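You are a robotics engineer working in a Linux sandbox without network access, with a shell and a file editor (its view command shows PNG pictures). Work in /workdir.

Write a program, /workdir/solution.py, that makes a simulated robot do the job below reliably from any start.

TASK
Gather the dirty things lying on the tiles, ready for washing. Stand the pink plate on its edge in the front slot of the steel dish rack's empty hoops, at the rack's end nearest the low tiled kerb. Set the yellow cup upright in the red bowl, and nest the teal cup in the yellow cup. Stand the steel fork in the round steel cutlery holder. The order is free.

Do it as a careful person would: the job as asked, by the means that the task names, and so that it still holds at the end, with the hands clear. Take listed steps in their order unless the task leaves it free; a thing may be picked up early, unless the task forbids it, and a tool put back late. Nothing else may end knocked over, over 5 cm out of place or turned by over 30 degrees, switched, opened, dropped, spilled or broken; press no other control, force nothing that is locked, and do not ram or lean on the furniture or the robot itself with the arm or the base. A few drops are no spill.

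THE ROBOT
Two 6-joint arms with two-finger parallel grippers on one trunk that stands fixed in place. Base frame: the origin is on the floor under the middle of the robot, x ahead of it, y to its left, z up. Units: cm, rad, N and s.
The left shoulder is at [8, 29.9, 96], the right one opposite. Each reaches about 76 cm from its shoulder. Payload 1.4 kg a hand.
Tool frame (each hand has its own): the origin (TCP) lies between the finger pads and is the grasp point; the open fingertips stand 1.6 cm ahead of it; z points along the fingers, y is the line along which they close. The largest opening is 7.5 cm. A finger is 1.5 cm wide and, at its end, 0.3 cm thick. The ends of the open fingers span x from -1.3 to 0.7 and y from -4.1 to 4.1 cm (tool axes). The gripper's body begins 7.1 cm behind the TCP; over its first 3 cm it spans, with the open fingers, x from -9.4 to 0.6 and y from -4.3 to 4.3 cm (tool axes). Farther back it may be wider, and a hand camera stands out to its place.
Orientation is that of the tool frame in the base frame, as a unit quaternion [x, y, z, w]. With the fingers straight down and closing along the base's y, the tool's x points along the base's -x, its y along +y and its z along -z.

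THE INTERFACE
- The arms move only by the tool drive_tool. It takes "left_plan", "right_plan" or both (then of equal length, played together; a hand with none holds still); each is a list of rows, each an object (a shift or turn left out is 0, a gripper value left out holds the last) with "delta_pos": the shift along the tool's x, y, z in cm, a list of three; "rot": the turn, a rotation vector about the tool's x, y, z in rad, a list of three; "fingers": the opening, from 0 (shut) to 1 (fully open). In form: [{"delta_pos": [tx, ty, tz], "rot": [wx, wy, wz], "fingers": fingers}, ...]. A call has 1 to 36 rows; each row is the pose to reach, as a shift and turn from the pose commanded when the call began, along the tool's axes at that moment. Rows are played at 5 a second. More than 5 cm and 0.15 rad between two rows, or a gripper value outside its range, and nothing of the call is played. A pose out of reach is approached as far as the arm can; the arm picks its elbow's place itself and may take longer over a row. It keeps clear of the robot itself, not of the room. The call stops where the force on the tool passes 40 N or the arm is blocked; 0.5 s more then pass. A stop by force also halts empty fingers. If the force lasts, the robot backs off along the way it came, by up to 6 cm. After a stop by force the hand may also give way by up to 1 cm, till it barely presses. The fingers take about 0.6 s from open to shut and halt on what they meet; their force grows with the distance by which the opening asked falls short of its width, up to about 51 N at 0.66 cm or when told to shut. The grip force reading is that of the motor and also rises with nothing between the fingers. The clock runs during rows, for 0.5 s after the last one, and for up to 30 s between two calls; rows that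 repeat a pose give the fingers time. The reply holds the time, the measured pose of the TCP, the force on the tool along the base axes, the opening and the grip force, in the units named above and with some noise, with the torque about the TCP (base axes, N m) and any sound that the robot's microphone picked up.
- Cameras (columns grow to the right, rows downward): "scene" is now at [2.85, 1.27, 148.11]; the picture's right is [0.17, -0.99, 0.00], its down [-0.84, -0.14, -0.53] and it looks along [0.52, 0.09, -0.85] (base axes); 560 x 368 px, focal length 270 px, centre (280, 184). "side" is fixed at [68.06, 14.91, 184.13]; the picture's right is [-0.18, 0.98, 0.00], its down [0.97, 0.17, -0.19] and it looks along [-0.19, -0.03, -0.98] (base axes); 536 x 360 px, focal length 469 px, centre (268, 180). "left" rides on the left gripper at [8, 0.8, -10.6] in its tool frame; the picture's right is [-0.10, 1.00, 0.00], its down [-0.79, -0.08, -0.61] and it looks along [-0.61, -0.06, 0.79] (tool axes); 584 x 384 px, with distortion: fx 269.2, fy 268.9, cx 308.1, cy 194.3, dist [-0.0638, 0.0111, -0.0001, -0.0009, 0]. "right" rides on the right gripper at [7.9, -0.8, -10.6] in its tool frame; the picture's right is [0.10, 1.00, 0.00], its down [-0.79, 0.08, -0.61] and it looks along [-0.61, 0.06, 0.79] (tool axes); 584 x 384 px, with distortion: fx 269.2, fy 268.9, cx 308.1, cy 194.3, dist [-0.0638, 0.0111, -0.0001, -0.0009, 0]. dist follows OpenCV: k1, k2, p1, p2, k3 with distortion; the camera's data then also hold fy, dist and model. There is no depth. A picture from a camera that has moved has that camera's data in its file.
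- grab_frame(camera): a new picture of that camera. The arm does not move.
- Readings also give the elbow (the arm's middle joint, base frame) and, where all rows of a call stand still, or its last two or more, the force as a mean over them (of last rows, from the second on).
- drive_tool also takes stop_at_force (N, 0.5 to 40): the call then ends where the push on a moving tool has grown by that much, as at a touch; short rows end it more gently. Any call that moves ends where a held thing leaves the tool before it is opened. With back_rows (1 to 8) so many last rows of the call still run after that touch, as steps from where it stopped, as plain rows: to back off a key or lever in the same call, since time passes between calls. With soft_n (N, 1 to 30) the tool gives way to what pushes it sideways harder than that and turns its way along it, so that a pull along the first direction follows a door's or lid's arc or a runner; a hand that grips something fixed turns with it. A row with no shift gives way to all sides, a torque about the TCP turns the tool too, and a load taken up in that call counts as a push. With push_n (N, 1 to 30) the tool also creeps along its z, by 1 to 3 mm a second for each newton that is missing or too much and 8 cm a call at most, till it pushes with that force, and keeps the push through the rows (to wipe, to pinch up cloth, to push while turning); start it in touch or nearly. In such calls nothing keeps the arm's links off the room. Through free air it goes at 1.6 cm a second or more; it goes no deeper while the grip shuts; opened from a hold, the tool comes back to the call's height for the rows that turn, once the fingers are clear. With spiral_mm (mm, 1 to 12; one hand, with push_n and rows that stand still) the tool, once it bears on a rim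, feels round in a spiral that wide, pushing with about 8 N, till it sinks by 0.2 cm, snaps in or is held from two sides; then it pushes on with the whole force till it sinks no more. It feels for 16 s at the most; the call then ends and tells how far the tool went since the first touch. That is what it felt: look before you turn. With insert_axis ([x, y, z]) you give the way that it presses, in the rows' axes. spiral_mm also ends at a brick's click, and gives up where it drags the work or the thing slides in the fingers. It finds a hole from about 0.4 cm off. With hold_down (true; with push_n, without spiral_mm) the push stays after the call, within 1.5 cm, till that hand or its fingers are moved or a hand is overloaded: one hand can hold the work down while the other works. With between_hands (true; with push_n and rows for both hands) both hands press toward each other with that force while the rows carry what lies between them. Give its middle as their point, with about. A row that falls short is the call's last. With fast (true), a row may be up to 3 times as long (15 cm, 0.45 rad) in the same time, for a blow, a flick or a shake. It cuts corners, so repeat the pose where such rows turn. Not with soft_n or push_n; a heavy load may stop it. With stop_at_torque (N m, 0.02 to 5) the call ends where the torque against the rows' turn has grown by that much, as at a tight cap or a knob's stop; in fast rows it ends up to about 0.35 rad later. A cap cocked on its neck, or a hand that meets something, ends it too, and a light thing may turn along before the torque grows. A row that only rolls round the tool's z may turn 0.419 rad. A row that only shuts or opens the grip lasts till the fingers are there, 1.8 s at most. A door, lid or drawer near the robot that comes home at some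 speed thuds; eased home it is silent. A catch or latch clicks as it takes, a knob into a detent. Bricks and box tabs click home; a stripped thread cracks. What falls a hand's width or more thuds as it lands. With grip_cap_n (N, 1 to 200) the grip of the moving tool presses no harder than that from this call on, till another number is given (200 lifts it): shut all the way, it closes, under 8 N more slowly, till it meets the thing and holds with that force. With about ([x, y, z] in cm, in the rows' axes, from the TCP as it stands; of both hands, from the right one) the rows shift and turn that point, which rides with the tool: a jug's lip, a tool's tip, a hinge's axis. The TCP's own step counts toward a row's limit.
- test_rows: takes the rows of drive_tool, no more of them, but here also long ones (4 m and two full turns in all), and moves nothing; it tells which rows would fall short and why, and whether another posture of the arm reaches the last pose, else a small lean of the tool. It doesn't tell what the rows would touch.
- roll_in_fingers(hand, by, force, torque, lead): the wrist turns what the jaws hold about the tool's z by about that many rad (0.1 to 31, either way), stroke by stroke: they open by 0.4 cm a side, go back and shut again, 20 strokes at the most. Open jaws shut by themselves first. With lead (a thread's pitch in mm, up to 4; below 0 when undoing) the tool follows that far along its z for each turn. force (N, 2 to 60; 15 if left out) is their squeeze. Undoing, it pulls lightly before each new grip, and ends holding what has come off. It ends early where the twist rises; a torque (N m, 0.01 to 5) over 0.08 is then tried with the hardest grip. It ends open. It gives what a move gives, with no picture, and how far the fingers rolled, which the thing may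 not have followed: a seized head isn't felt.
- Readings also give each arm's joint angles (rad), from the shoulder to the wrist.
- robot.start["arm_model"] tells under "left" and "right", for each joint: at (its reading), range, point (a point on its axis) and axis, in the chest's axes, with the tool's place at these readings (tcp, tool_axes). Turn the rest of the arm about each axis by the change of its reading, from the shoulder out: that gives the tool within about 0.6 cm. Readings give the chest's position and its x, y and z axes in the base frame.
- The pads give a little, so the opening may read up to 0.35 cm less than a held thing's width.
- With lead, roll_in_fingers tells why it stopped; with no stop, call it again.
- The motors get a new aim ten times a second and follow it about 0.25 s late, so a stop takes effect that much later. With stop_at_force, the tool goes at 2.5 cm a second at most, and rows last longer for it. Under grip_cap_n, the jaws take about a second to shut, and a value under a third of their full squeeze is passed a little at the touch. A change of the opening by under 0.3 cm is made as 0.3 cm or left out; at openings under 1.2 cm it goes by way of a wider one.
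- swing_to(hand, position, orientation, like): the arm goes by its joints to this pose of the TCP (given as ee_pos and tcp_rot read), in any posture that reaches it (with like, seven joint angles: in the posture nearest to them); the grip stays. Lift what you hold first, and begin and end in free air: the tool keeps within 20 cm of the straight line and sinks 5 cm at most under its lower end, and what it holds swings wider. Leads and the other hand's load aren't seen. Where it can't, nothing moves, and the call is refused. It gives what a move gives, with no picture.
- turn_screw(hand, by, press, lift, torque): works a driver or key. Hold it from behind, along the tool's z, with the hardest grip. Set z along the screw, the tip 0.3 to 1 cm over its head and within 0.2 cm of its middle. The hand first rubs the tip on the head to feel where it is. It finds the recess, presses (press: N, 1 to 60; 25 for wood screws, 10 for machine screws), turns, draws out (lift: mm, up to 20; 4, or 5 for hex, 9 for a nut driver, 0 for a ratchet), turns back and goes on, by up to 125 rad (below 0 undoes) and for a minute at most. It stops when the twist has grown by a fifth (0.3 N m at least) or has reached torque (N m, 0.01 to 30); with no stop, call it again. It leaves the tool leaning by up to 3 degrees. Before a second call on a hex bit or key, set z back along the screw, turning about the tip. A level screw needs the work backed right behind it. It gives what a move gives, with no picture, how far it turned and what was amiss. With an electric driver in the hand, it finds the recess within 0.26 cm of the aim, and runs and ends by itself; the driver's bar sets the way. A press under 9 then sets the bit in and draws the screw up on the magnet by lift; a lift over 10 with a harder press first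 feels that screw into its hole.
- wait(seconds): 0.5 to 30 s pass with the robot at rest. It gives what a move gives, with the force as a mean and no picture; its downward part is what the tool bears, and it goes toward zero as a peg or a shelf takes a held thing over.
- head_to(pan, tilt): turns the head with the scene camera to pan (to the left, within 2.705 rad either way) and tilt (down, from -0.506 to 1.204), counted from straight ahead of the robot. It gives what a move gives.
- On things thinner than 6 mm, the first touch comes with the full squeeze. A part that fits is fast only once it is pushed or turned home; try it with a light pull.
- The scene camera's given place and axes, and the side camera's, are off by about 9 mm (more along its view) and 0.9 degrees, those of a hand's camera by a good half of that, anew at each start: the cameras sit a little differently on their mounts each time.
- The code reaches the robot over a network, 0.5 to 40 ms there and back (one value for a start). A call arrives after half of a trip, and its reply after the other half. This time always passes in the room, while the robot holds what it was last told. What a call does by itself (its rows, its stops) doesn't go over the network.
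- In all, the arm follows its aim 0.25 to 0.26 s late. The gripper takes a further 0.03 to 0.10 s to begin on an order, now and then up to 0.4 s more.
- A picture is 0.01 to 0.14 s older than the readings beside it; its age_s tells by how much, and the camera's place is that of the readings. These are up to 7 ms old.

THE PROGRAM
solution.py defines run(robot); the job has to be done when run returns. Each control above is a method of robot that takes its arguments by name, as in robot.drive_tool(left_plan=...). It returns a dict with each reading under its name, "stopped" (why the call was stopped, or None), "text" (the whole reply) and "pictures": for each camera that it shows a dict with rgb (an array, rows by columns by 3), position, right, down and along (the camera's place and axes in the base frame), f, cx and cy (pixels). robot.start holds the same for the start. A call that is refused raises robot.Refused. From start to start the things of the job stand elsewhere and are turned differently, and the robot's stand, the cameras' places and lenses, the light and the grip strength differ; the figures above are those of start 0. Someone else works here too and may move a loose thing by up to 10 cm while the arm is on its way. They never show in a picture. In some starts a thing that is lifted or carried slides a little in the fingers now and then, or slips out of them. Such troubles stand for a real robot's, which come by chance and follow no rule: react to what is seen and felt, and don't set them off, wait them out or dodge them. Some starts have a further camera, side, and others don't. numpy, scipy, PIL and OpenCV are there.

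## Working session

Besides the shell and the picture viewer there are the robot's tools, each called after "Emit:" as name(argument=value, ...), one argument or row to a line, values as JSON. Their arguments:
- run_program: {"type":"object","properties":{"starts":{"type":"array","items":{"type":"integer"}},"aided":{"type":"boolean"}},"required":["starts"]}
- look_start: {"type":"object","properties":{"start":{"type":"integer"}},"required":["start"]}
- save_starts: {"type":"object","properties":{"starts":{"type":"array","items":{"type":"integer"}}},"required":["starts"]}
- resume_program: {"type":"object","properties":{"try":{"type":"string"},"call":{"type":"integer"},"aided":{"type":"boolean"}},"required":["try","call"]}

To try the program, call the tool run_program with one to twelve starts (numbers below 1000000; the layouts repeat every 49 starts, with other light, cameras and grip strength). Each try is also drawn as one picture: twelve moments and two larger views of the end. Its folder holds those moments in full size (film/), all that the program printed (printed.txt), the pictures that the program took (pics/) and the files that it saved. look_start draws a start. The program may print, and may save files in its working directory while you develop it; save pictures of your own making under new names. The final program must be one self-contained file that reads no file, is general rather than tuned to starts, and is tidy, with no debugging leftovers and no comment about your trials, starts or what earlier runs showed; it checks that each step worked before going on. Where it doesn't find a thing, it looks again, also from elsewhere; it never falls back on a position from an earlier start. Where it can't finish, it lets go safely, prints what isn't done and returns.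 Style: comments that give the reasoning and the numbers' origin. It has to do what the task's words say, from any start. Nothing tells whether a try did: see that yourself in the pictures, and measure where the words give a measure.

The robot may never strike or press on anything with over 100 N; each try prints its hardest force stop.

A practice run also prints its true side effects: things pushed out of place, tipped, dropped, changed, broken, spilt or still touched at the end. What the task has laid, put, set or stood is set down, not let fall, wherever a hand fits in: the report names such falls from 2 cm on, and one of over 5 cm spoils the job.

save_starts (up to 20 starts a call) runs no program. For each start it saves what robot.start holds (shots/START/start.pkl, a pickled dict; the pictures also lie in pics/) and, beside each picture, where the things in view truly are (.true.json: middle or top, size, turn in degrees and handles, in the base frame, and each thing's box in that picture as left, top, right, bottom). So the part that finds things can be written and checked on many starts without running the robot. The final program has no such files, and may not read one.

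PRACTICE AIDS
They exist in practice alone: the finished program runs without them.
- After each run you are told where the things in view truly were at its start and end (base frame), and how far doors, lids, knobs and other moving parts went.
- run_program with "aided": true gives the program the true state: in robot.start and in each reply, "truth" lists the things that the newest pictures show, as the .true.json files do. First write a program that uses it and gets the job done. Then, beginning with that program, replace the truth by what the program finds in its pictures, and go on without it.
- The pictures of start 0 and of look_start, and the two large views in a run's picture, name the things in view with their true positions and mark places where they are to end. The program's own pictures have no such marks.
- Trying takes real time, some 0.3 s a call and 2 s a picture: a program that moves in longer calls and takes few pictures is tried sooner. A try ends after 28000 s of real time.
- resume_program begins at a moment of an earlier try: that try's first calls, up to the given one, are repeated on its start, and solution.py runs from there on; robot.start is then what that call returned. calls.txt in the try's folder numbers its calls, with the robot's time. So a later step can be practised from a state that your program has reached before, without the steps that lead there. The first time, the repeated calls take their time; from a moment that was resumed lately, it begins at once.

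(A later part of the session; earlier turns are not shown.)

```bash
cd /workdir && sed -n 1,330p src/p7_steps.py
```

```text
# --------------------------------------------------------------------------------------------
# The job
# --------------------------------------------------------------------------------------------
class Grip:
    """Tool poses in a thing's frame: to look at it from, to start the last bit from, to hold it."""

    def __init__(self, hover, near, hold, opening, force=200, widths=None, held=None, cost=0.0):
        self.hover, self.near, self.hold = hover, near, hold
        self.held = inverse(hold) if held is None else held      # the thing's pose in the shut hand
        self.opening, self.force, self.widths, self.cost = opening, force, widths, cost


def cup_grip(azimuth, sense, pitch):
    """A pinch of the wall, 2.4 cm below the rim; the cup is too wide to be taken from outside."""
    hold = turn(2, azimuth) @ shift(3.5, 0, 7.2) @ pointing(sense * math.pi / 2, pitch)
    return Grip(shift(z=5.5) @ hold, shift(z=3.2) @ hold, hold, 4.0, 25, (0.2, 1.1))


def cup_clasp(azimuth, slant, facing):
    """Around a fallen cup 2.2 cm from its foot, where it is 6 cm wide.

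    The hand slants toward the foot, and with facing above 0 its camera is on the mouth's side.
    """
    hold = (shift(z=2.2) @ turn(2, azimuth) @ turn(1, -math.pi / 2 - slant)
            @ pointing(0, 0, math.pi if facing > 0 else 0))
    return Grip(hold @ shift(z=-8), hold @ shift(z=-5), hold, FULL_GAP, 12, (4.8, 7.0))


def plate_grip(azimuth, roll, depth=4.0):
    """A bite along the wall, which slopes by 27 degrees. Only a deep one keeps the plate's angle."""
    rim = (turn(2, azimuth) @ shift(10.7, 0, 3.2) @ pointing(math.pi, (90 - 27) * DEG)
           @ shift(x=-0.3) @ turn(2, roll) @ shift(z=-1.6))
    return Grip(shift(z=2.5) @ rim @ shift(z=-3), rim @ shift(z=-1.2), rim @ shift(z=depth), 3.0, 200, (0.5, 1.5))


def fork_spread(tool):
    """How wide the part of the fork is that comes between the fingers, which are 47 degree wedges."""
    x, y, z = carry(inverse(tool), FORK_POINTS).T
    return 2 * np.abs(y[(x < 1) & (z < 2.7 + 1.07 * x)]).max()


def fork_grip(rest, x, facing, tilt, skew=0.0):
    """A pinch at x along a fork that rests this way, the camera toward the tines or away (facing).

    Both fingertips touch the tiles, since the flat handle rolls out of a pinch that leans sideways.
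    Fingers that come down askew turn the fork straight as they shut.
    """
    back, spine, ahead = carry(rest, fork_points(x + np.array([-0.7, 0, 0.7])))
    station = (inverse(rest) @ shift(*spine[:2], 0.2)
               @ turn(2, math.atan2(*(ahead - back)[1::-1]) + (0 if facing > 0 else math.pi)))
    hand = pointing(0, tilt, math.pi) @ shift(z=-1.5)
    place = station @ turn(2, skew)
    # The hand camera sees what is less than 6 cm to its side of the fingers.
    unseen = carry(inverse(place @ shift(z=7) @ hand), fork_points(9.0 * facing))[0] - 6
    hover = place @ shift(max(0, unseen) / math.cos(tilt), 0, 7) @ hand
    # It holds best in a deep bite near its centre of gravity, with nothing wider between the fingers.
    edges = carry(rest, fork_points(x, (-1, 1)))
    bite, wider = edges[:, 2].max(), fork_spread(station @ hand) - abs(edges[1, 1] - edges[0, 1])
    opening = fork_spread(place @ hand) + 2.2
    cost = (1.2 / min(bite, 1.2)) ** 2 - 1 + (x / 8) ** 2 + max(0, wider) + (skew / 0.7) ** 2
    return Grip(hover, place @ shift(z=2.6) @ hand, place @ hand, opening, 25, (0.12, 2.9),
                inverse(station @ hand), cost if bite > 0.5 and opening <= FULL_GAP else math.inf)


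def slot_way(lean, spin):
    """The plate's poses from above the hoops down to the rails, a good cm clear of both hoops."""
    x = 0.5 + 0.06 * (lean / DEG - 35)
    return [in_slot(x - 0.26 * up, lean, up, spin) for up in (11.5, 7, 2.5, 0)]


def in_holder(held, end, azimuth, lean):
    """The tool in the holder's frame, with that end of the fork (1: tines) on the floor.

    The fork leans away from the hand, about 2.5 cm from the wall at its foot and at the rim.
    """
    foot, neck = carry(held, fork_points(np.array([9.7, -1.5]) * end))
    pitch = math.atan2(*(foot - neck)[::2]) - lean
    return (turn(2, azimuth) @ shift(-2.2, 0, HOLDER_FLOOR - TILES) @ pointing(0, pitch) @ shift(*-foot))


def least(options):
    """The option, a tuple that begins with its effort, that takes the least."""
    return min(options, key=lambda option: option[0], default=(math.inf,))


def easiest(options, thing):
    effort, *best = least(options)
    if effort == math.inf:
        raise Trouble(f"no arm can take the {thing.name} and bring it to its place")
    return best


class Job(Workplace):
    def __init__(self, robot):
        super().__init__(robot)
        self.tried = []                        # (arm, tool pose) of each grip that was begun
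        self.origin = None                     # the tool's pose where the thing in hand was taken

    # ---- choosing ----

    def effort(self, arm, poses, obstacles, gap):
        """Grows as poses come close to the arm's limits or to obstacles; infinite beyond them."""
        postures = list(itertools.takewhile(lambda q: slack(q) > LEAST_SLACK, map(arm.posture, poses)))
        if len(postures) < len(poses):
            return math.inf
        reach = min(map(slack, postures)) - LEAST_SLACK
        room = min(arm.clearance(q, obstacles, gap, working=True) for q in postures)
        return 0.1 / min(reach, 0.5) + 1.5 / min(room, 4) if room > 0.3 else math.inf

    def taking(self, arm, pose, grip, obstacles):
        """The effort of a grip on a thing at this pose; one like a grip that went wrong counts for more."""
        hold = pose @ grip.hold
        if slack(arm.posture(hold)) <= LEAST_SLACK:
            return math.inf
        again = sum(other is arm and np.all(np.less(apart(old, hold), (4, 0.6))) for other, old in self.tried)
        poses = [pose @ grip.hover, pose @ grip.near, hold, shift(z=5) @ hold]
        return self.effort(arm, poses, obstacles, grip.opening) + grip.cost + 0.4 * again

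    def laying(self, arm, down, obstacles, gap):
        """The effort of coming down to a tool pose and drawing back from it."""
        return self.effort(arm, [down, shift(z=4) @ down, down @ shift(z=-6)], obstacles, gap)

    def has_room(self, thing, pose):
        """Whether a thing can lie there, on the open tiles and 2 cm from everything else."""
        spheres = carry_spheres(pose, thing.spheres)
        boxes, cylinders, others = self.obstacles(self.arms[0], (thing,))
        return (spheres[:, 0].min() > COUNTER_EDGE + 3
                and min(box_gaps(spheres, boxes[1:]).min(), cylinder_gaps(spheres, cylinders).min(),
                        sphere_gaps(spheres, others).min()) > 2)

    # ---- taking and letting go ----

    def refit(self, view, thing):
        """Places a thing as the hand camera sees it, so that what is left of the arm's error cancels."""
        if thing is self.fork:
            pose, score = search_fork(view, self.things[:-1], inverse(level(thing.pose)) @ thing.pose)
            seen = score > 0.15
        else:
            pose, share = fit_outline([view], thing, thing.pose, np.array([1.5, 1.5, 0.4, 0, 0, 0.2]))
            seen = share > 0.25
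        if not seen or np.any(np.greater(apart(pose, thing.pose), (2.5, 0.3))):
            raise Trouble(f"the {thing.name} is not where it was")
        thing.pose = pose

    def reach_for(self, arm, thing, grip):
        self.tried.append((arm, thing.pose @ grip.hold))
        arm.travel(arm.posture(thing.pose @ grip.hover), gap=grip.opening)
        self.refit(arm.look(), thing)
        arm.glide(thing.pose @ grip.near, within=0.25)

    def close(self, arm, grip):
        arm.fingers(0, grip_cap_n=grip.force)
        return grip.widths[0] < arm.gap < grip.widths[1]

    def lift(self, arm, thing, held):
        self.origin = arm.tool()
        arm.thing, arm.held = thing, held
        arm.glide(shift(z=5) @ self.origin)
        self.check_hand(arm)

    def check_hand(self, arm):
        if not arm.gripping:
            raise Trouble(f"the {arm.thing.name} has slipped from the fingers")

    def look_in_hand(self, arm):
        """Measures how the round thing in hand sits now; it may have slid."""
        view = arm.look()
        pose, share = fit_outline([view], arm.thing, arm.tool() @ arm.held, LOOSE / 2)
        if share < 0.3:
            raise Trouble(f"the {arm.thing.name} does not sit in the fingers as it should")
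        arm.held = inverse(arm.tool()) @ pose
        return view

    def let_go(self, arm, opening):
        if arm.thing:
            arm.thing.pose = arm.tool() @ arm.held
            self.fork_may_stand |= arm.thing is self.fork
        arm.fingers(opening)
        arm.thing = None

    def back_out(self, arm):
        """Draws the open fingers straight back, clear of what they were around."""
        ways = [arm.tool() @ shift(z=-6), arm.tool() @ shift(z=-4), shift(z=5) @ arm.tool()]
        for goal in ways:
            if slack(arm.posture(goal)) > 0.05:
                return arm.glide(goal, within=0.8)

    def lay_down(self, arm, rest, opening):
        arm.travel(arm.posture(shift(z=4) @ rest))
        arm.lower(rest)
        self.let_go(arm, opening)
        self.back_out(arm)

    def recover(self):
        """After trouble: sets what is still in hand down where it was taken, and gets the fingers clear."""
        for arm in self.arms:
            for _ in range(3):
                try:
                    opening = min(FULL_GAP, arm.gap + 2.5)
                    if arm.thing and arm.gripping:
                        if slack(arm.posture(shift(z=5) @ arm.tool())) > 0.05:
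                            arm.glide(shift(z=5) @ arm.tool())
                        self.lay_down(arm, self.origin, opening)
                    elif arm.thing or arm.gap < 2.5 or arm.gripping:
                        self.dropped |= {arm.thing} - {None}
                        self.let_go(arm, opening)
                    if arm.clearance(arm.q, self.obstacles(arm)) < 2.5:
                        self.back_out(arm)
                    break
                except Trouble as trouble:
                    print(f"clearing up: {trouble}")

    # ---- the steps ----

    def cup_options(self, cup, pose, puts):
        """Efforts of pinching the cup at this pose and setting it in, with the container's options given."""
        obstacles = {arm: self.obstacles(arm, (cup,), hollow=self.dishes) for arm in self.arms}
        for effort, arm, grips, put in puts:
            for grip in grips:
                yield effort + self.taking(arm, pose, grip, obstacles[arm]), arm, grip, put

    def cup_spots(self, cup, puts, limit, obstacles):
        """Poses in which a cup can be left on the tiles, each with the effort that then remains.

        Let go at a tilt of under 33 degrees, it rights itself; from more it settles on its side.
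        """
        raising = [cup_clasp(0, -50 * DEG, 1)] + [cup_grip(math.pi, sense, 20 * DEG) for sense in (1, -1)]
        for spot in [carry(cup.pose, cup.middle)[:2], *itertools.product(range(-50, -25, 6), range(-36, 19, 6))]:
            standing = on_tiles(cup, spot, 0, 0)
            later = least(self.cup_options(cup, standing, puts))[0] if self.has_room(cup, standing) else math.inf
            for tilt, yaw in itertools.product((0, 15, 80, 110), range(0, 360, 45)):
                pose = on_tiles(cup, spot, yaw * DEG, tilt * DEG)
                if later < limit and self.has_room(cup, pose):
                    rest = settled(cup, pose)
                    more = 0 if tilt < 45 else 2 + min(
                        self.taking(arm, rest, grip, obstacles[arm]) for arm in self.arms for grip in raising)
                    yield later + more + 2 * apart(pose, rest)[1] + apart(pose, cup.pose)[0] / 40, pose

    def move_cup(self, cup, puts, limit):
        """Stands a fallen or hemmed-in cup where it takes less effort than the limit, or lays it better."""
        obstacles = {arm: self.obstacles(arm, (cup,), hollow=self.dishes) for arm in self.arms}
        azimuths = np.arange(0, 360, 15) * DEG
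        kinds = [[cup_grip(a, sense, pitch * DEG) for a in azimuths] for sense in (1, -1) for pitch in (10, 30, 42)]
        # Slanted toward the mouth, the jaws' slide would meet the rim unless it is on the foot's side.
        kinds += [[cup_clasp(a, slant * DEG, facing) for a in azimuths] for facing in (1, -1)
                  for slant in (-55, -45, -35, -15, 0, 15, 30, 45, 60) if slant >= 0 or facing > 0]
        takes = [least((self.taking(arm, cup.pose, grip, obstacles[arm]), arm, grip, grips[0]) for grip in grips)
                 for arm in self.arms for grips in kinds]
        best = (math.inf,)
        for (effort, arm, grip, put), (later, pose) in itertools.product(
                takes, self.cup_spots(cup, puts, limit, obstacles)):
            if effort + later < best[0]:
                down = pose @ put.hold
                laying = self.laying(arm, down, obstacles[arm], grip.opening)
                best = least([best, (effort + laying + later, arm, grip, down)])
        if best[0] == math.inf:
            return False
        arm, grip, down = easiest([best], cup)
        self.calibrate(arm, [cup.pose @ grip.hold])
        self.take_cup(arm, cup, grip)
        self.lay_down(arm, down, grip.opening)
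        self.doubtful.add(cup)                 # it may roll
        return True

    def take_cup(self, arm, cup, grip):
        self.reach_for(arm, cup, grip)
        arm.glide(cup.pose @ grip.hold)
        if apart(arm.tool(), cup.pose @ grip.hold)[0] > 0.7:
            arm.glide(cup.pose @ grip.hold)
        if not self.close(arm, grip):
            raise Trouble(f"the fingers missed the {cup.name}")
        self.lift(arm, cup, grip.held)

    def set_cup(self, cup, container, rise):
        """Sets a cup into a container, where it comes to stand that much higher than the container."""
        seat = shift(*container.pose[:3, 3] + UP * rise)
        above = container.height + 3 - rise
        puts = []
        # A hand that slants by more than 20 degrees loses a cup below it from its camera's sight.
        pitches = (20, 10, 30) if container is self.bowl else (20, 10)
        for arm, sense, pitch in itertools.product(self.arms, (1, -1), pitches):
            obstacles = self.obstacles(arm, (cup, self.yellow), hollow=(self.bowl,))
            grips = [cup_grip(a * DEG, sense, pitch * DEG) for a in range(0, 360, 15)]
            effort, put = least((self.effort(arm, [seat @ grip.hold, shift(z=above) @ seat @ grip.hold,
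                                                   seat @ grip.hold @ shift(z=-6)], obstacles, 3), grip)
                                for grip in grips)
            if effort < math.inf:
                puts.append((effort + abs(pitch - 20) / 50, arm, grips, put))
        best = least(self.cup_options(cup, cup.pose, puts))
        if best[0] > 4.5 and self.move_cup(cup, puts, best[0] - 1.5):
            return
        arm, grip, put = easiest([best], cup)
        spin = put.hold @ inverse(grip.hold)

        self.calibrate(arm, [cup.pose @ grip.hold, seat @ put.hold])
        self.take_cup(arm, cup, grip)

        arm.travel(arm.posture(shift(z=above) @ seat @ put.hold))
        self.check_hand(arm)
        self.refit(self.look_in_hand(arm), container)
        axis = container.pose[:3, 2]
        seat = twist(np.r_[container.pose[:3, 3] + axis * rise, np.cross(UP, axis)])
        goal = seat @ spin @ inverse(arm.held)
        arm.glide(shift(z=1.5 if container is self.bowl else 4.3) @ goal, within=0.2)
        if arm.lower(goal) > 1.5:
            raise Trouble(f"the {cup.name} does not go down into the {container.name}")
        self.let_go(arm, 2.5)
        self.back_out(arm)

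    def set_yellow(self):
        self.set_cup(self.yellow, self.bowl, YELLOW_SEAT - TILES)

    def nest_teal(self):
        self.set_cup(self.teal, self.yellow, TEAL_SEAT - YELLOW_SEAT)

    def push_poses(self, arm, tool, spin):
        """Tool poses in which the lower fingertip tips the released plate upright; None if too far."""
        tip = np.array([0, -math.copysign(2.25, tool[2, 1]), 1.6])
        start, end = carry(tool, tip), carry(in_slot(-0.5, 3 * DEG, 0, spin), (8.3, 0, 2.7))
        for pitch in range(0, 41, 5):          # a flatter hand reaches farther
            poses = [shift(*start + (end - start) * k + UP * math.sin(k * math.pi))
                     @ turn(1, -pitch * DEG * k) @ shift(*-start) @ tool for k in (0.25, 0.5, 0.75, 1)]
            if min(slack(arm.posture(pose)) for pose in poses) > LEAST_SLACK + 0.02:
                return poses
        return None

    def slot_options(self, arm, held):
        """Efforts of standing the plate in the slot with each lean and spin."""
```

```bash
cd /workdir && sed -n 331,800p src/p7_steps.py
```

```text
        obstacles = self.obstacles(arm, (self.plate,))
        for lean, spin in itertools.product((35, 40, 45), range(-40, 41, 10)):
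            poses = [pose @ inverse(held) for pose in slot_way(lean * DEG, spin * DEG)]
            effort = self.effort(arm, poses, obstacles, 4.5)
            if effort < math.inf and self.push_poses(arm, poses[-1], spin * DEG):
                yield effort + (lean - 35) / 10 + abs(spin) / 60, lean * DEG, spin * DEG

    def plate_options(self, pose, slots):
        """Efforts of taking the plate at this pose and racking it, with the slot's options given."""
        for effort, arm, roll, lean, spin in slots:
            obstacles = self.obstacles(arm, (self.plate,))
            for azimuth in range(0, 360, 10):
                grip = plate_grip(azimuth * DEG, roll)
                yield effort + self.taking(arm, pose, grip, obstacles), arm, grip, lean, spin

    def draw_plate(self, slots, limit):
        """Draws a hemmed-in plate by its inner wall to where it takes less effort than the limit."""
        plate, options = self.plate, []
        for heading, length in itertools.product(range(0, 360, 30), (6, 11, 16, 21)):
            way = turn(2, heading * DEG)[:3, 0]
            goal = shift(*way * length) @ plate.pose
            if all(self.has_room(plate, pose) for pose in between(plate.pose, goal, 4)[1:]):
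                effort = least(self.plate_options(goal, slots))[0] + length / 25
                # The tips meet the wall 6.3 cm from the middle; there it is too low to tip the plate.
                tips = [shift(*carry(pose, (0, 0, 1.0)) + way * ahead) for pose, ahead in ((plate.pose, 0), (goal, 6))]
                for arm, swing, pitch in itertools.product(self.arms, range(0, 360, 45), (0, 15)):
                    start, end = (tip @ pointing(swing * DEG, pitch * DEG) @ shift(z=-1.6) for tip in tips)
                    grip = Grip(shift(z=7) @ start, shift(z=3) @ start, start, 0)
                    if effort < limit:
                        poses = [grip.hover, start, end, shift(z=6) @ end]
                        more = self.effort(arm, poses, self.obstacles(arm, (plate,)), 0)
                        options.append((effort + more, arm, grip, end))
        if least(options)[0] == math.inf:
            return False
        arm, grip, end = easiest(options, plate)
        self.calibrate(arm, [grip.hold])
        arm.travel(arm.posture(grip.hover), gap=0)
        self.refit(arm.look(), plate)
        arm.glide(grip.near, within=0.3)
        arm.glide(grip.hold, within=0.3)
        arm.glide(end, step=0.8)
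        arm.glide(shift(z=6) @ arm.tool())
        plate.pose = shift(*(end - grip.hold)[:3, 3] - 6 * unit((end - grip.hold)[:3, 3])) @ plate.pose
        return True

    def rack_plate(self):
        """The rack is too far for a hand from above, so the plate goes in leaning and is then tipped up."""
        plate, slots = self.plate, []
        for arm, roll in itertools.product(self.arms, (math.pi / 2, -math.pi / 2)):
            effort, *how = least(self.slot_options(arm, inverse(plate_grip(0, roll).hold)))
            if effort < math.inf:
                slots.append((effort, arm, roll, *how))
        best = least(self.plate_options(plate.pose, slots))
        if best[0] > 4.5 and self.draw_plate(slots, best[0] - 1.5):
            return
        arm, grip, lean, spin = easiest([best], plate)
        held = inverse(grip.hold) @ turn(2, math.atan2(grip.hold[1, 3], grip.hold[0, 3]))   # x toward the bite

        self.calibrate(arm, [plate.pose @ grip.hold, slot_way(lean, spin)[-1] @ inverse(held)])
        self.reach_for(arm, plate, grip)
        for deeper in (0, 0.5, 1.0):
            arm.glide(plate.pose @ grip.hold @ shift(z=deeper), step=0.8)
            if self.close(arm, grip):
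                break
            arm.fingers(grip.opening)
        else:
            raise Trouble("the fingers get no firm bite on the plate")
        self.lift(arm, plate, held)

        self.look_in_hand(arm)
        lean, spin = easiest(self.slot_options(arm, arm.held), plate)
        arm.travel(arm.posture(slot_way(lean, spin)[0] @ inverse(arm.held)))
        self.check_hand(arm)
        self.look_in_hand(arm)
        lean, spin = easiest(self.slot_options(arm, arm.held), plate)
        *way, rest = [pose @ inverse(arm.held) for pose in slot_way(lean, spin)]
        for pose in way:
            arm.glide(pose, step=0.8, within=0.35)
        if arm.lower(rest) > 1.5:
            raise Trouble("the plate does not go down between the hoops")
        arm.fingers(2.0)
        self.let_go(arm, 4.5)
        self.tip_up(arm, rest, spin)

    def tip_up(self, arm, rest, spin):
        plate = self.plate
        poses = self.push_poses(arm, arm.tool(), spin) or self.push_poses(arm, rest, spin)
        for pose in poses:
            arm.glide(pose, step=0.6)
        arm.glide(poses[-1])
        plate.pose = in_slot(-0.5, 0)
        self.back_out(arm)

    def holder_options(self, arm, held, end):
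        """Efforts of standing the fork in the holder from each direction and with each lean."""
        obstacles = self.obstacles(arm, (self.fork,), hollow=(self.holder,))
        for azimuth, lean in itertools.product(range(0, 360, 20), (20, 10)):
            inside = in_holder(held, end, azimuth * DEG, lean * DEG)
            rest = self.holder.pose @ inside
            effort = self.effort(arm, [rest, shift(z=14) @ rest, rest @ shift(z=-6)], obstacles, 2.5)
            yield effort + (20 - lean) / 40, inside

    def fork_options(self, pose, stands):
        """Efforts of taking the fork at this pose and standing it, with the holder's options given."""
        obstacles = {arm: self.obstacles(arm, (self.fork,)) for arm in self.arms}
        for effort, arm, grip, inside in stands:
            yield effort + self.taking(arm, pose, grip, obstacles[arm]), arm, grip, inside

    def take_fork(self, arm, grip):
        self.reach_for(arm, self.fork, grip)
        if arm.lower(self.fork.pose @ grip.hold, press=0.6) > 0.9:
            raise Trouble("the fingertips do not get down to the tiles")
        if not self.close(arm, grip):
            raise Trouble("the fingers missed the fork")
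        self.lift(arm, self.fork, grip.held)

    def move_fork(self, rest, stands, limit):
        """Takes an awkwardly lying fork anyhow, and lays it where it takes less effort than the limit."""
        fork, takes, spots = self.fork, [], []
        for arm in self.arms:
            obstacles = self.obstacles(arm, (fork,))
            for x, facing, tilt, skew in itertools.product(
                    (-5, -2, 0.5, 4.5, 7.5), (1, -1), range(-45, 31, 15), (0, -25, 25, -45, 45)):
                grip = fork_grip(rest, x, facing, tilt * DEG, skew * DEG)
                takes.append((self.taking(arm, fork.pose, grip, obstacles), arm, grip))
        for x, y, yaw in itertools.product((-44, -36, -28), (-22, -12, -2), range(0, 360, 30)):
            spot = shift(x, y, TILES) @ turn(2, yaw * DEG) @ rest
            if self.has_room(fork, spot):
                spots.append((least(self.fork_options(spot, stands[:8]))[0], spot))
        options = []
        for effort, arm, grip in sorted(takes, key=lambda take: take[0])[:25]:
            obstacles = self.obstacles(arm, (fork,))
            for later, spot in spots:
                if later < limit and effort < math.inf:
                    down = spot @ inverse(grip.held)
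                    laying = self.laying(arm, down, obstacles, 3.2)
                    options.append((effort + laying + later + apart(spot, fork.pose)[0] / 40, arm, grip, down))
        if least(options)[0] == math.inf:
            return False
        arm, grip, down = easiest(options, fork)
        self.calibrate(arm, [fork.pose @ grip.hold])
        self.take_fork(arm, grip)
        self.lay_down(arm, down, arm.gap + 2.2)
        return True

    def stand_fork(self):
        """The end on the camera's side goes down: the tines, unless it lies face down and is taken by them."""
        fork, stands = self.fork, []
        rest = inverse(level(fork.pose)) @ fork.pose
        end, stations = (1, (0.5, -1.5, -3.5)) if rest[2, 2] > -0.7 else (-1, (3.5, 5))
        for arm, x, tilt in itertools.product(self.arms, stations, range(-20, 31, 10)):
            grip = fork_grip(rest, x, end, tilt * DEG)
            effort, inside = least(self.holder_options(arm, grip.held, end))
            if effort < math.inf:
                stands.append((effort, arm, grip, inside))
        stands.sort(key=lambda stand: stand[0] + stand[2].cost)
        best = least(self.fork_options(fork.pose, stands))
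        if best[0] > 4.5 and self.move_fork(rest, stands, best[0] - 1):
            return
        arm, grip, inside = easiest([best], fork)

        rest = self.holder.pose @ inside
        self.calibrate(arm, [fork.pose @ grip.hold, rest])
        self.take_fork(arm, grip)
        arm.travel(arm.posture(shift(z=14) @ rest))
        self.check_hand(arm)
        pose = self.see([self.overview()], self.holder)
        if pose is not None and apart(pose, self.holder.pose)[0] > 1.5:
            raise Trouble("the cutlery holder is not where it was")
        arm.glide(shift(z=12.5) @ rest, within=0.5)
        arm.glide(shift(z=2.5) @ rest, within=0.5)
        if arm.lower(rest) > 3:
            raise Trouble("the fork does not go down into the holder")
        self.let_go(arm, arm.gap + 1.7)
        self.back_out(arm)
        self.check_fork()

    def check_fork(self):
        """Steel hardly shows in steel; but had the fork missed the holder, it would lie on the tiles."""
        for arm in self.arms:
            self.park(arm)
        views = [self.overview()]
        views += filter(None, [self.look_at(self.holder.pose[:2, 3], views)])
        pose = self.see(views, self.holder)
        if pose is None or math.dist(pose[:2, 3], self.fork.pose[:2, 3]) > HOLDER_RIM + 1:
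            raise Trouble("the cutlery holder is not where the fork was let go")
        if self.see(views, self.fork) is not None:
            raise Trouble("the fork has fallen beside the holder")
        self.placed.add(self.fork)

    def work(self):
        """Does step after step, and looks afresh after each; returns what is left undone."""
        steps = {self.yellow: (self.set_yellow, self.bowl), self.teal: (self.nest_teal, self.yellow),
                 self.plate: (self.rack_plate, self.plate), self.fork: (self.stand_fork, self.holder)}
        attempts = dict.fromkeys(steps, 0)
        self.find_room()
        while True:
            self.survey()
            # What merely fell into its place is taken again and set down properly.
            undone = [thing for thing in steps if thing not in self.placed - self.dropped]
            ready = [thing for thing in undone if thing.pose is not None and attempts[thing] < 8
                     and steps[thing][1].pose is not None and steps[thing][1] not in set(undone) - {thing}]
            if not ready:
                return [thing.name for thing in undone]
            thing = min(ready, key=lambda thing: attempts[thing] // 3)   # doing the others may make room
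            attempts[thing] += 1
            self.dropped.discard(thing)
            try:
                steps[thing][0]()
            except Trouble as trouble:
                print(f"{thing.name}: {trouble}")
                self.doubtful |= {thing, self.yellow} if thing is self.teal else {thing}
                self.recover()


def run(robot):
    try:
        undone = Job(robot).work()
    except Trouble as trouble:
        undone = [f"the whole job, since {trouble}"]
    print("Not done: " + ", ".join(undone) if undone else "All four things are in their places.")
```

```bash
cd /workdir && cat src/p2_room.py src/p3_things.py
```

```text
# --------------------------------------------------------------------------------------------
# The washing place. The room frame has its origin on the floor under the plate's slot, x into
# the rack, y toward the kerb and z up. The fixtures' shapes are given in this frame; where the
# frame lies is found in the pictures. Sizes are triangulated from camera views.
# --------------------------------------------------------------------------------------------
TILES = 75.0                                   # height of the counter
COUNTER_EDGE = -58.0
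# Tile joints as (axis they are constant in, that coordinate, from, to).
TILE_JOINTS = [(0, -43.3, -58, 21), (0, -23.3, -58, 21), (1, 4.65, -56, -9),
               (1, -15.35, -56, -9), (1, -35.35, -56, -9), (1, -55.35, -56, -9)]
RAIL_TOP = 88.6                                # the rails that carry the hoops and the plate
HOOP_X = [-2.9, 3.0, 8.4, 13.3, 19.0, 24.4]    # the slot lies between the first two
HOOP_HALF_WIDTH, HOOP_RISE = 8.4, 5.8
FAR_HOOPS = (2.1, -52.0, 0.0)                  # the same hoops again, at the rack's other end


def hoop(x, angles):
    return np.column_stack([np.full(len(angles), x), HOOP_HALF_WIDTH * np.sin(angles),
                            RAIL_TOP + HOOP_RISE * np.cos(angles)])


def joint_marks(view, reach):
    """Finds the dark tile joints within reach (cm) of where the view expects them.

    Returns the marks' rays in the camera's frame, their axes and their true coordinates.
    """
    across = np.arange(-reach - 0.7, reach + 0.71, 0.1)
    along = np.linspace(-1.4, 1.4, 9)
    marks = []
    for axis, place, first, last in TILE_JOINTS:
        stations = np.arange(first, last, 2.5)
        points = np.full((len(stations), len(along), len(across), 3), TILES)
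        points[..., axis] = place + across
        points[..., 1 - axis] = (stations[:, None] + along)[..., None]
        grey = view.sample(view.grey, points)
        depth = np.nan_to_num(np.minimum(grey[..., :-14], grey[..., 14:]) - grey[..., 7:-7], nan=-1)
        # The tiles' dots are dark too, but only a joint is dark all along a station.
        depth = gaussian_filter1d(np.sort(depth, 1)[:, 2:6].mean(1), 1.0, axis=1)
        for profile, station in zip(depth, stations):
            k = profile.argmax()
            if profile[k] > 0.09 and 0 < k < len(profile) - 1:
                weight = np.clip(profile - 0.4 * profile[k], 0, None)
                weight[np.abs(np.arange(len(profile)) - k) > 4] = 0
                point = np.full(3, TILES)
                point[axis], point[1 - axis] = place + np.average(across[7:-7], weights=weight), station
                marks.append((*point, axis, place))
    marks = np.reshape(marks, (-1, 5))
    return carry(inverse(view.pose), marks[:, :3]), marks[:, 3].astype(int), marks[:, 4]


def register(view, prior, guess=np.zeros(6)):
    """Corrects a camera pose of known uncertainty until the tile joints fit.

    Returns the correction (a twist in the camera's frame), its covariance and how many marks
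    agree within a millimetre, counted for the direction of joints that has fewer.
    """
    x, stiffness = np.array(guess, float), np.linalg.inv(prior)
    for reach, scales in ((3.0, (1.0, 0.4)), (1.2, (0.3, 0.12)), (0.6, (0.07,))):
        rays, axes, places = joint_marks(view.at(view.pose @ twist(x)), reach)
        if len(rays) < 8:
            return np.zeros(6), prior, 0

        def misses(x):
            pose = view.pose @ twist(x)
            d = rays @ pose[:3, :3].T
            return pose[axes, 3] + d[np.arange(len(d)), axes] * (TILES - pose[2, 3]) / d[:, 2] - places

        for scale in np.repeat(scales, 5):     # ever less weight for marks that do not fit
            miss, slope = misses(x), jacobian(misses, x)
            weighted = slope.T / (1 + (miss / scale) ** 2) ** 2 / 0.1 ** 2
            information = weighted @ slope + stiffness
            x = x - np.linalg.solve(information, weighted @ miss + stiffness @ x)
    return x, np.linalg.inv(information), np.bincount(axes[np.abs(misses(x)) < 0.1], minlength=2).min()


def tile_matches(view):
    """Poses of the base in the room frame at which the tile joints fit a view in the base frame."""
    steps = np.arange(-75, 75, 0.25)
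    grid = np.stack([*np.meshgrid(steps, steps, indexing="ij"), np.full((len(steps),) * 2, TILES)], -1)
    middle = shift(50)                         # the middle of the arms' working space
    plan = np.nan_to_num(view.sample(view.grey, carry(middle, grid)))
    pattern = np.zeros((2, 121, 121), np.float32)            # 1 cm a cell, origin in the middle
    for axis, place, first, last in TILE_JOINTS:
        pattern[axis, 60 + round(place), 60 + first:60 + last] = 1
    found = []
    for degrees in np.arange(-80, 81, 1.5):    # the robot faces the counter, more or less
        spin = cv2.getRotationMatrix2D((len(steps) / 2,) * 2, -degrees, 1)
        turned, score = cv2.warpAffine(plan, spin, plan.shape), 0
        for axis, image in enumerate((turned, turned.T)):
            smooth = cv2.blur(image, (13, 1))
            before, behind = np.roll(smooth, 3, 0), np.roll(smooth, -3, 0)
            depth = np.minimum(before, behind) - smooth - np.abs(before - behind) / 2
            lines = cv2.dilate(np.clip(depth - 0.04, 0, 0.12), np.ones((7, 1)))[::4, ::4]
            match = cv2.filter2D(lines, -1, pattern[axis], borderType=cv2.BORDER_CONSTANT)
            score = score + (match.T if axis else match)
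        for i, j in np.argwhere(score == cv2.dilate(score, np.ones((9, 9)))):
            found.append((score[i, j], degrees, steps[4 * i], steps[4 * j]))
    return [inverse(middle @ turn(2, degrees * DEG) @ shift(x, y))
            for _, degrees, x, y in sorted(found, reverse=True)[:30]]


def rack_match(view, slop):
    """How well bright wires show where the empty hoops should be, give or take slop (cm)."""
    wires = np.vstack([hoop(x, np.linspace(-0.9, 0.9, 11)) for x in HOOP_X])
    wires = np.vstack([wires, wires + FAR_HOOPS])
    tries = np.array(list(itertools.product(np.arange(-slop, slop + 0.01, 0.4), [-slop, 0, slop], [0])))
    points = wires + tries[:, None]
    wire, before, behind = (view.sample(view.grey, points + (dx, 0, 0)) for dx in (0, -2, 2))
    return np.clip(np.nan_to_num(wire - np.maximum(before, behind)), -0.1, 0.4).mean(1).max()


def scene_prior(pose):
    """Uncertainty of the scene camera's pose: its mount (0.9 cm, 0.9 degrees) and the stand."""
    def with_stand(x):
        return untwist(inverse(pose) @ shift(x[0], x[1]) @ turn(2, x[2]) @ pose)

    slope = jacobian(with_stand, np.zeros(3)) * (3.0, 3.0, 3 * DEG)
    return slope @ slope.T + np.diag([0.9] * 3 + [0.9 * DEG] * 3) ** 2


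def locate_room(view):
    """Returns the scene camera's pose in the room frame and how well the rack matched.

    The tile joints repeat, so several frames fit them; the hoops pick the right one.
    """
    candidates = [view.at(base @ view.pose) for base in tile_matches(view)]
    best = (None, 0.0)
    for placed in sorted(candidates, key=lambda c: -rack_match(c, 2.0))[:8]:
        x, _, agreeing = register(placed, scene_prior(placed.pose))
        match = rack_match(placed.at(placed.pose @ twist(x)), 0.8) * min(1, agreeing / 18)
        if match > best[1]:
            best = (placed.pose @ twist(x), match)
    return best


# --------------------------------------------------------------------------------------------
# The fingers as the hand camera sees them
# --------------------------------------------------------------------------------------------
# Corners of a finger's outline in the tool frame, y counted outward from the pad.
FINGER_OUTLINE = np.array([[0.42, 3.23, -6.9], [0.37, 0.9, -1.0], [0.42, 0.37, 1.68],
                           [0.31, 0.11, 1.70], [-0.87, 0.05, 1.42], [-4.83, 0.29, -2.82]])


def fit_hand_camera(view, gap):
    """The camera's true pose in the tool frame, from the outline of the open fingers.

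    The mount is off by about 5 mm, too much for a thin fork. The view is in the tool frame.
    """
    pieces = list(zip(FINGER_OUTLINE, FINGER_OUTLINE[1:], (10, 10, 2, 4, 12)))
    points = np.vstack([a + np.outer((np.arange(n) + 0.5) / n, b - a) for a, b, n in pieces])
    ways = np.vstack([np.tile(unit(b - a), (n, 1)) for a, b, n in pieces])
    half, mirror = len(points), np.array([1, -1, 1])
    points = points + (0, gap / 2, 0)
    points, ways = np.vstack([points, points * mirror]), np.vstack([ways, -ways * mirror])
    bright = cv2.GaussianBlur(np.log(view.rgb.astype(np.float32).max(2) + 12), (0, 0), 0.8)

    def value(pixels):
        return map_coordinates(bright, [pixels[..., 1], pixels[..., 0]], order=1, mode="nearest")

    def seen(x, points=points):
        return view.at(view.pose @ twist(x)).project(points)

    def outward(x):
        way = seen(x, points + 0.01 * ways) - seen(x)
        return np.column_stack([-way[:, 1], way[:, 0]]) / np.linalg.norm(way, axis=1)[:, None]

    # First slide each dark outline over the picture, then settle on the edges themselves.
    x = np.zeros(6)
    pixels, normals = seen(x), outward(x)
    slides = np.array(list(itertools.product(range(-36, 37), repeat=2)), float)
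    for finger in (slice(0, half), slice(half, None)):
        slid = pixels[finger] + slides[:, None]
        contrast = value(slid + 3 * normals[finger]) - value(slid - 3 * normals[finger])
        pixels[finger] = slid[np.clip(contrast, -0.3, 0.5).mean(1).argmax()]
    x[:3] = least_squares(lambda t: (seen(np.r_[t, 0, 0, 0]) - pixels).ravel(), x[:3]).x
    steps = np.arange(-4, 4.1, 0.25)[:, None, None]
    for _ in range(3):
        normals = outward(x)
        near = seen(x) + steps * normals
        rise = np.exp(value(near + 0.7 * normals)) - np.exp(value(near - 0.7 * normals))
        edges = near[rise.argmax(0), np.arange(len(points))]
        clear = value(edges + 2.5 * normals) - value(edges - 2.5 * normals) > 0.3
        x = least_squares(lambda x: np.r_[((seen(x) - edges) * normals).sum(1) * clear,
                                          x[:3] / 0.5, x[3:] / 0.006], x, loss="soft_l1").x
    return view.pose @ twist(x), clear.mean()


# --------------------------------------------------------------------------------------------
# The loose things. A thing's frame has its origin in the middle of its underside, z up.
# --------------------------------------------------------------------------------------------
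class Thing:
    """Points on its outside, spheres that fill it, and its pose in the room if that is known."""

    def __init__(self, name, points, spheres=None):
        self.name, self.points, self.spheres = name, points, spheres
        self.pose = None


class Round(Thing):
    """A round thing, given by rings (radius, height) and, if it has one, by its colour."""

    def __init__(self, name, rings, hues=None, saturation=None, spheres=None):
        super().__init__(name, np.vstack([circle(radius, z) for radius, z in rings]), spheres)
        self.hues, self.saturation = hues, saturation
        self.radius, self.height = np.max(rings, 0)
        self.middle = np.array([0, 0, self.height / 2])

    def coloured(self, view):
        """Its colour's pixels. The limit is half its usual saturation, so edges come out true."""
        hue, saturation, value = view.hsv
        mask = (((hue - self.hues[0]) % 360 < self.hues[1] - self.hues[0])
                & (saturation > self.saturation) & (value > 35)).astype(np.uint8)
        return cv2.morphologyEx(mask, cv2.MORPH_OPEN, cv2.getStructuringElement(cv2.MORPH_CROSS, (3, 3)))


def convex_mask(view, points):
    mask = np.zeros(view.grey.shape, np.uint8)
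    pixels = view.project(points)
    pixels = pixels[pixels[:, 0] != -999]
    if len(pixels) > 2:
        cv2.fillConvexPoly(mask, cv2.convexHull(np.round(pixels).astype(np.int32)), 1)
    return mask


def hand_mask(view, tool, gap):
    """The pixels of a hand picture that the fingers and their slide take up."""
    finger = np.vstack([FINGER_OUTLINE, (0.5, 0, -7), (-9, 0, -7)]) + (0, gap / 2, 0)
    slide = np.array(list(itertools.product((-9.4, 0.7), (-5, 5), (-6.9, -9))))
    parts = [convex_mask(view, carry(tool, part)) for part in (finger, finger * (1, -1, 1), slide)]
    return cv2.dilate(np.max(parts, 0), np.ones((5, 5))) > 0


# How far a pose may be off (shift and turn): on a level surface, or free in the air.
SLIDING = np.array([3.0, 3.0, 0, 0, 0, 0.5])
LOOSE = np.array([2.0, 2.0, 2.0, 0.4, 0.4, 0.4])


def outline(view, thing, pose, count=90):
    """Evenly spaced points on a thing's outline, in its frame, and 1 cm outward there in pixels."""
    pixels = view.project(carry(pose, thing.points))
    ahead = np.flatnonzero(pixels[:, 0] != -999)
    if len(ahead) < 12:
        return None
    corners = thing.points[ahead[cv2.convexHull(pixels[ahead].astype(np.float32), returnPoints=False)[:, 0]]]
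    corners = np.vstack([corners, corners[:1]])
    run = np.r_[0, np.cumsum(np.linalg.norm(np.diff(corners, axis=0), axis=1))]
    points = np.column_stack([np.interp(np.arange(count) * run[-1] / count, run, c) for c in corners.T])
    pixels = view.project(carry(pose, points))
    way = np.roll(pixels, -1, 0) - np.roll(pixels, 1, 0) + 1e-9
    scale = view.focal[0] / np.maximum(carry(inverse(view.pose) @ pose, points)[:, 2], 1)
    return points, way[:, ::-1] * (1, -1) * (scale / np.linalg.norm(way, axis=1))[:, None]


def colour_edges(colour, pixels, outward, reach):
    """How far (cm) outside each pixel the colour ends, NaN if not within reach; and where it goes on."""
    steps = np.linspace(-reach, reach, 41)
    across = lookup(colour, pixels + steps[:, None, None] * outward) - 0.5
    falling = (across[:-1] > 0) & (across[1:] <= 0)
    last, each = 39 - falling[::-1].argmax(0), np.arange(len(pixels))
    inner, outer = across[last, each], across[last + 1, each]
    drop = np.where(falling.any(0), inner - outer, np.nan)
    return steps[last] + inner / drop * reach / 20, across[-1] > 0


def fit_outline(views, thing, pose, spread):
    """Moves a pose until the thing's outline lies on the edge of its colour in all views.

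    Stretches that are hidden, or that touch something of the same colour, drop out.
    Returns the pose and the share of the outline that fits, summed over the views.
    """
    colours = [cv2.GaussianBlur(thing.coloured(view).astype(np.float32), (0, 0), 0.7) for view in views]
    x = np.zeros(6)

    def seen(view, points, x):
        return view.project(carry(nudge(pose, thing.middle, x * spread), points))

    for reach in (3.0, 3.0, 2.0, 2.0, 1.2, 1.2, 0.7, 0.7, 0.7):
        information, pull, share = np.eye(6), -x, 0.0
        for view, colour in zip(views, colours):
            found = outline(view, thing, nudge(pose, thing.middle, x * spread))
            if found is None:
                continue
            points, outward = found
            scale = np.linalg.norm(outward, axis=1)
            miss, beyond = colour_edges(colour, seen(view, points, x), outward, reach)
            share += np.mean(np.abs(miss) < 0.12 + 1 / scale) - 0.5 * beyond.mean()
            # An edge inside the outline may be that of something in front, so it counts for less.
            weight = np.nan_to_num(1 / (1 + (miss / (np.where(miss < 0, 0.25, 0.5) * reach)) ** 2) ** 2)
            slope = jacobian(lambda x: (seen(view, points, x) * outward).sum(1) / scale ** 2, x)
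            weighted = slope.T * weight / 0.3 ** 2
            information, pull = information + weighted @ slope, pull + weighted @ np.nan_to_num(miss)
        x = x + np.linalg.solve(information, pull)
    return nudge(pose, thing.middle, x * spread), share


def on_counter(point):
    """The stretch of counter in front of the rack, where the job's things can be."""
    return COUNTER_EDGE - 3 < point[0] < -9 and -52 < point[1] < 36


def colour_spots(views, thing, height=None):
    """Places over the tiles where a patch of the thing's colour shows, the largest first."""
    patches = []
    for view in views:
        _, _, stats, middles = cv2.connectedComponentsWithStats(thing.coloured(view))
        for area, middle in zip(stats[1:, cv2.CC_STAT_AREA], middles[1:]):
            spot = view.on_level(middle, TILES + (height or 0.6 * thing.height))[0]
            size = area * (np.linalg.norm(spot - view.pose[:3, 3]) / view.focal[0]) ** 2
            if size > 3 and on_counter(spot):
                patches.append((size, *spot[:2]))
    spots = []
    for _, *spot in sorted(patches, reverse=True):
        if all(math.dist(spot, other) > 4 for other in spots):
            spots.append(spot)
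    return spots[:3]


def best_fit(views, thing, poses, spread):
    return max((fit_outline(views, thing, pose, spread) for pose in poses),
               key=lambda fit: fit[1], default=(None, 0.0))


def tumbled(views, thing):
    """Poses to start from for a thing that may have fallen any way round, also onto something."""
    ways = [(0, 0), (180, 0)] + [(tilt, yaw) for tilt in (40, 85) for yaw in range(0, 360, 45)]
    return [shift(*spot, TILES + height) @ turn(2, yaw * DEG) @ turn(1, tilt * DEG) @ shift(*-thing.middle)
            for height in (3.5, 8) for spot in colour_spots(views, thing, height)[:2] for tilt, yaw in ways]


def on_tiles(thing, spot, yaw, tilt):
    """A round thing that touches the tiles, its middle over the spot and its axis tilted toward yaw."""
    turned = turn(2, yaw) @ turn(1, tilt) @ shift(*-thing.middle)
    return shift(*spot, TILES - carry(turned, thing.points)[:, 2].min()) @ turned


def settled(thing, pose):
    """The pose nearest to this one in which the thing stands, lies or stands upside down on the tiles."""
    tilt = min((0, LYING, math.pi), key=lambda tilt: abs(math.cos(tilt) - pose[2, 2]))
    return on_tiles(thing, carry(pose, thing.middle)[:2], math.atan2(pose[1, 2], pose[0, 2]), tilt)


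LYING = 80 * DEG                               # a lying cup's taper raises its axis by 10 degrees
CUP_RINGS = [(2.45, 0), (2.8, 1), (3.2, 3), (3.45, 5), (3.72, 8.05)]
BOWL_RINGS = [(3.7, 0), (5.2, 1), (6.0, 2), (6.7, 4), (7.9, 6.5)]
PLATE_RINGS = [(5.5, 0), (10.8, 3.3), (10.75, 3.45)]
HOLDER_RINGS = [(4.9, 0), (4.9, 6), (4.9, 9), (5.0, 11.5)]
CUP_SPHERES = np.array([(0, 0, 2.4, 2.9), (0, 0, 5.3, 3.7)])
PLATE_SPHERES = np.array([(*point, 1.5) for point in circle(9.3, 2.7, 16)]
                         + [(*point, 2.0) for point in circle(5.3, 1.7, 8)])
```

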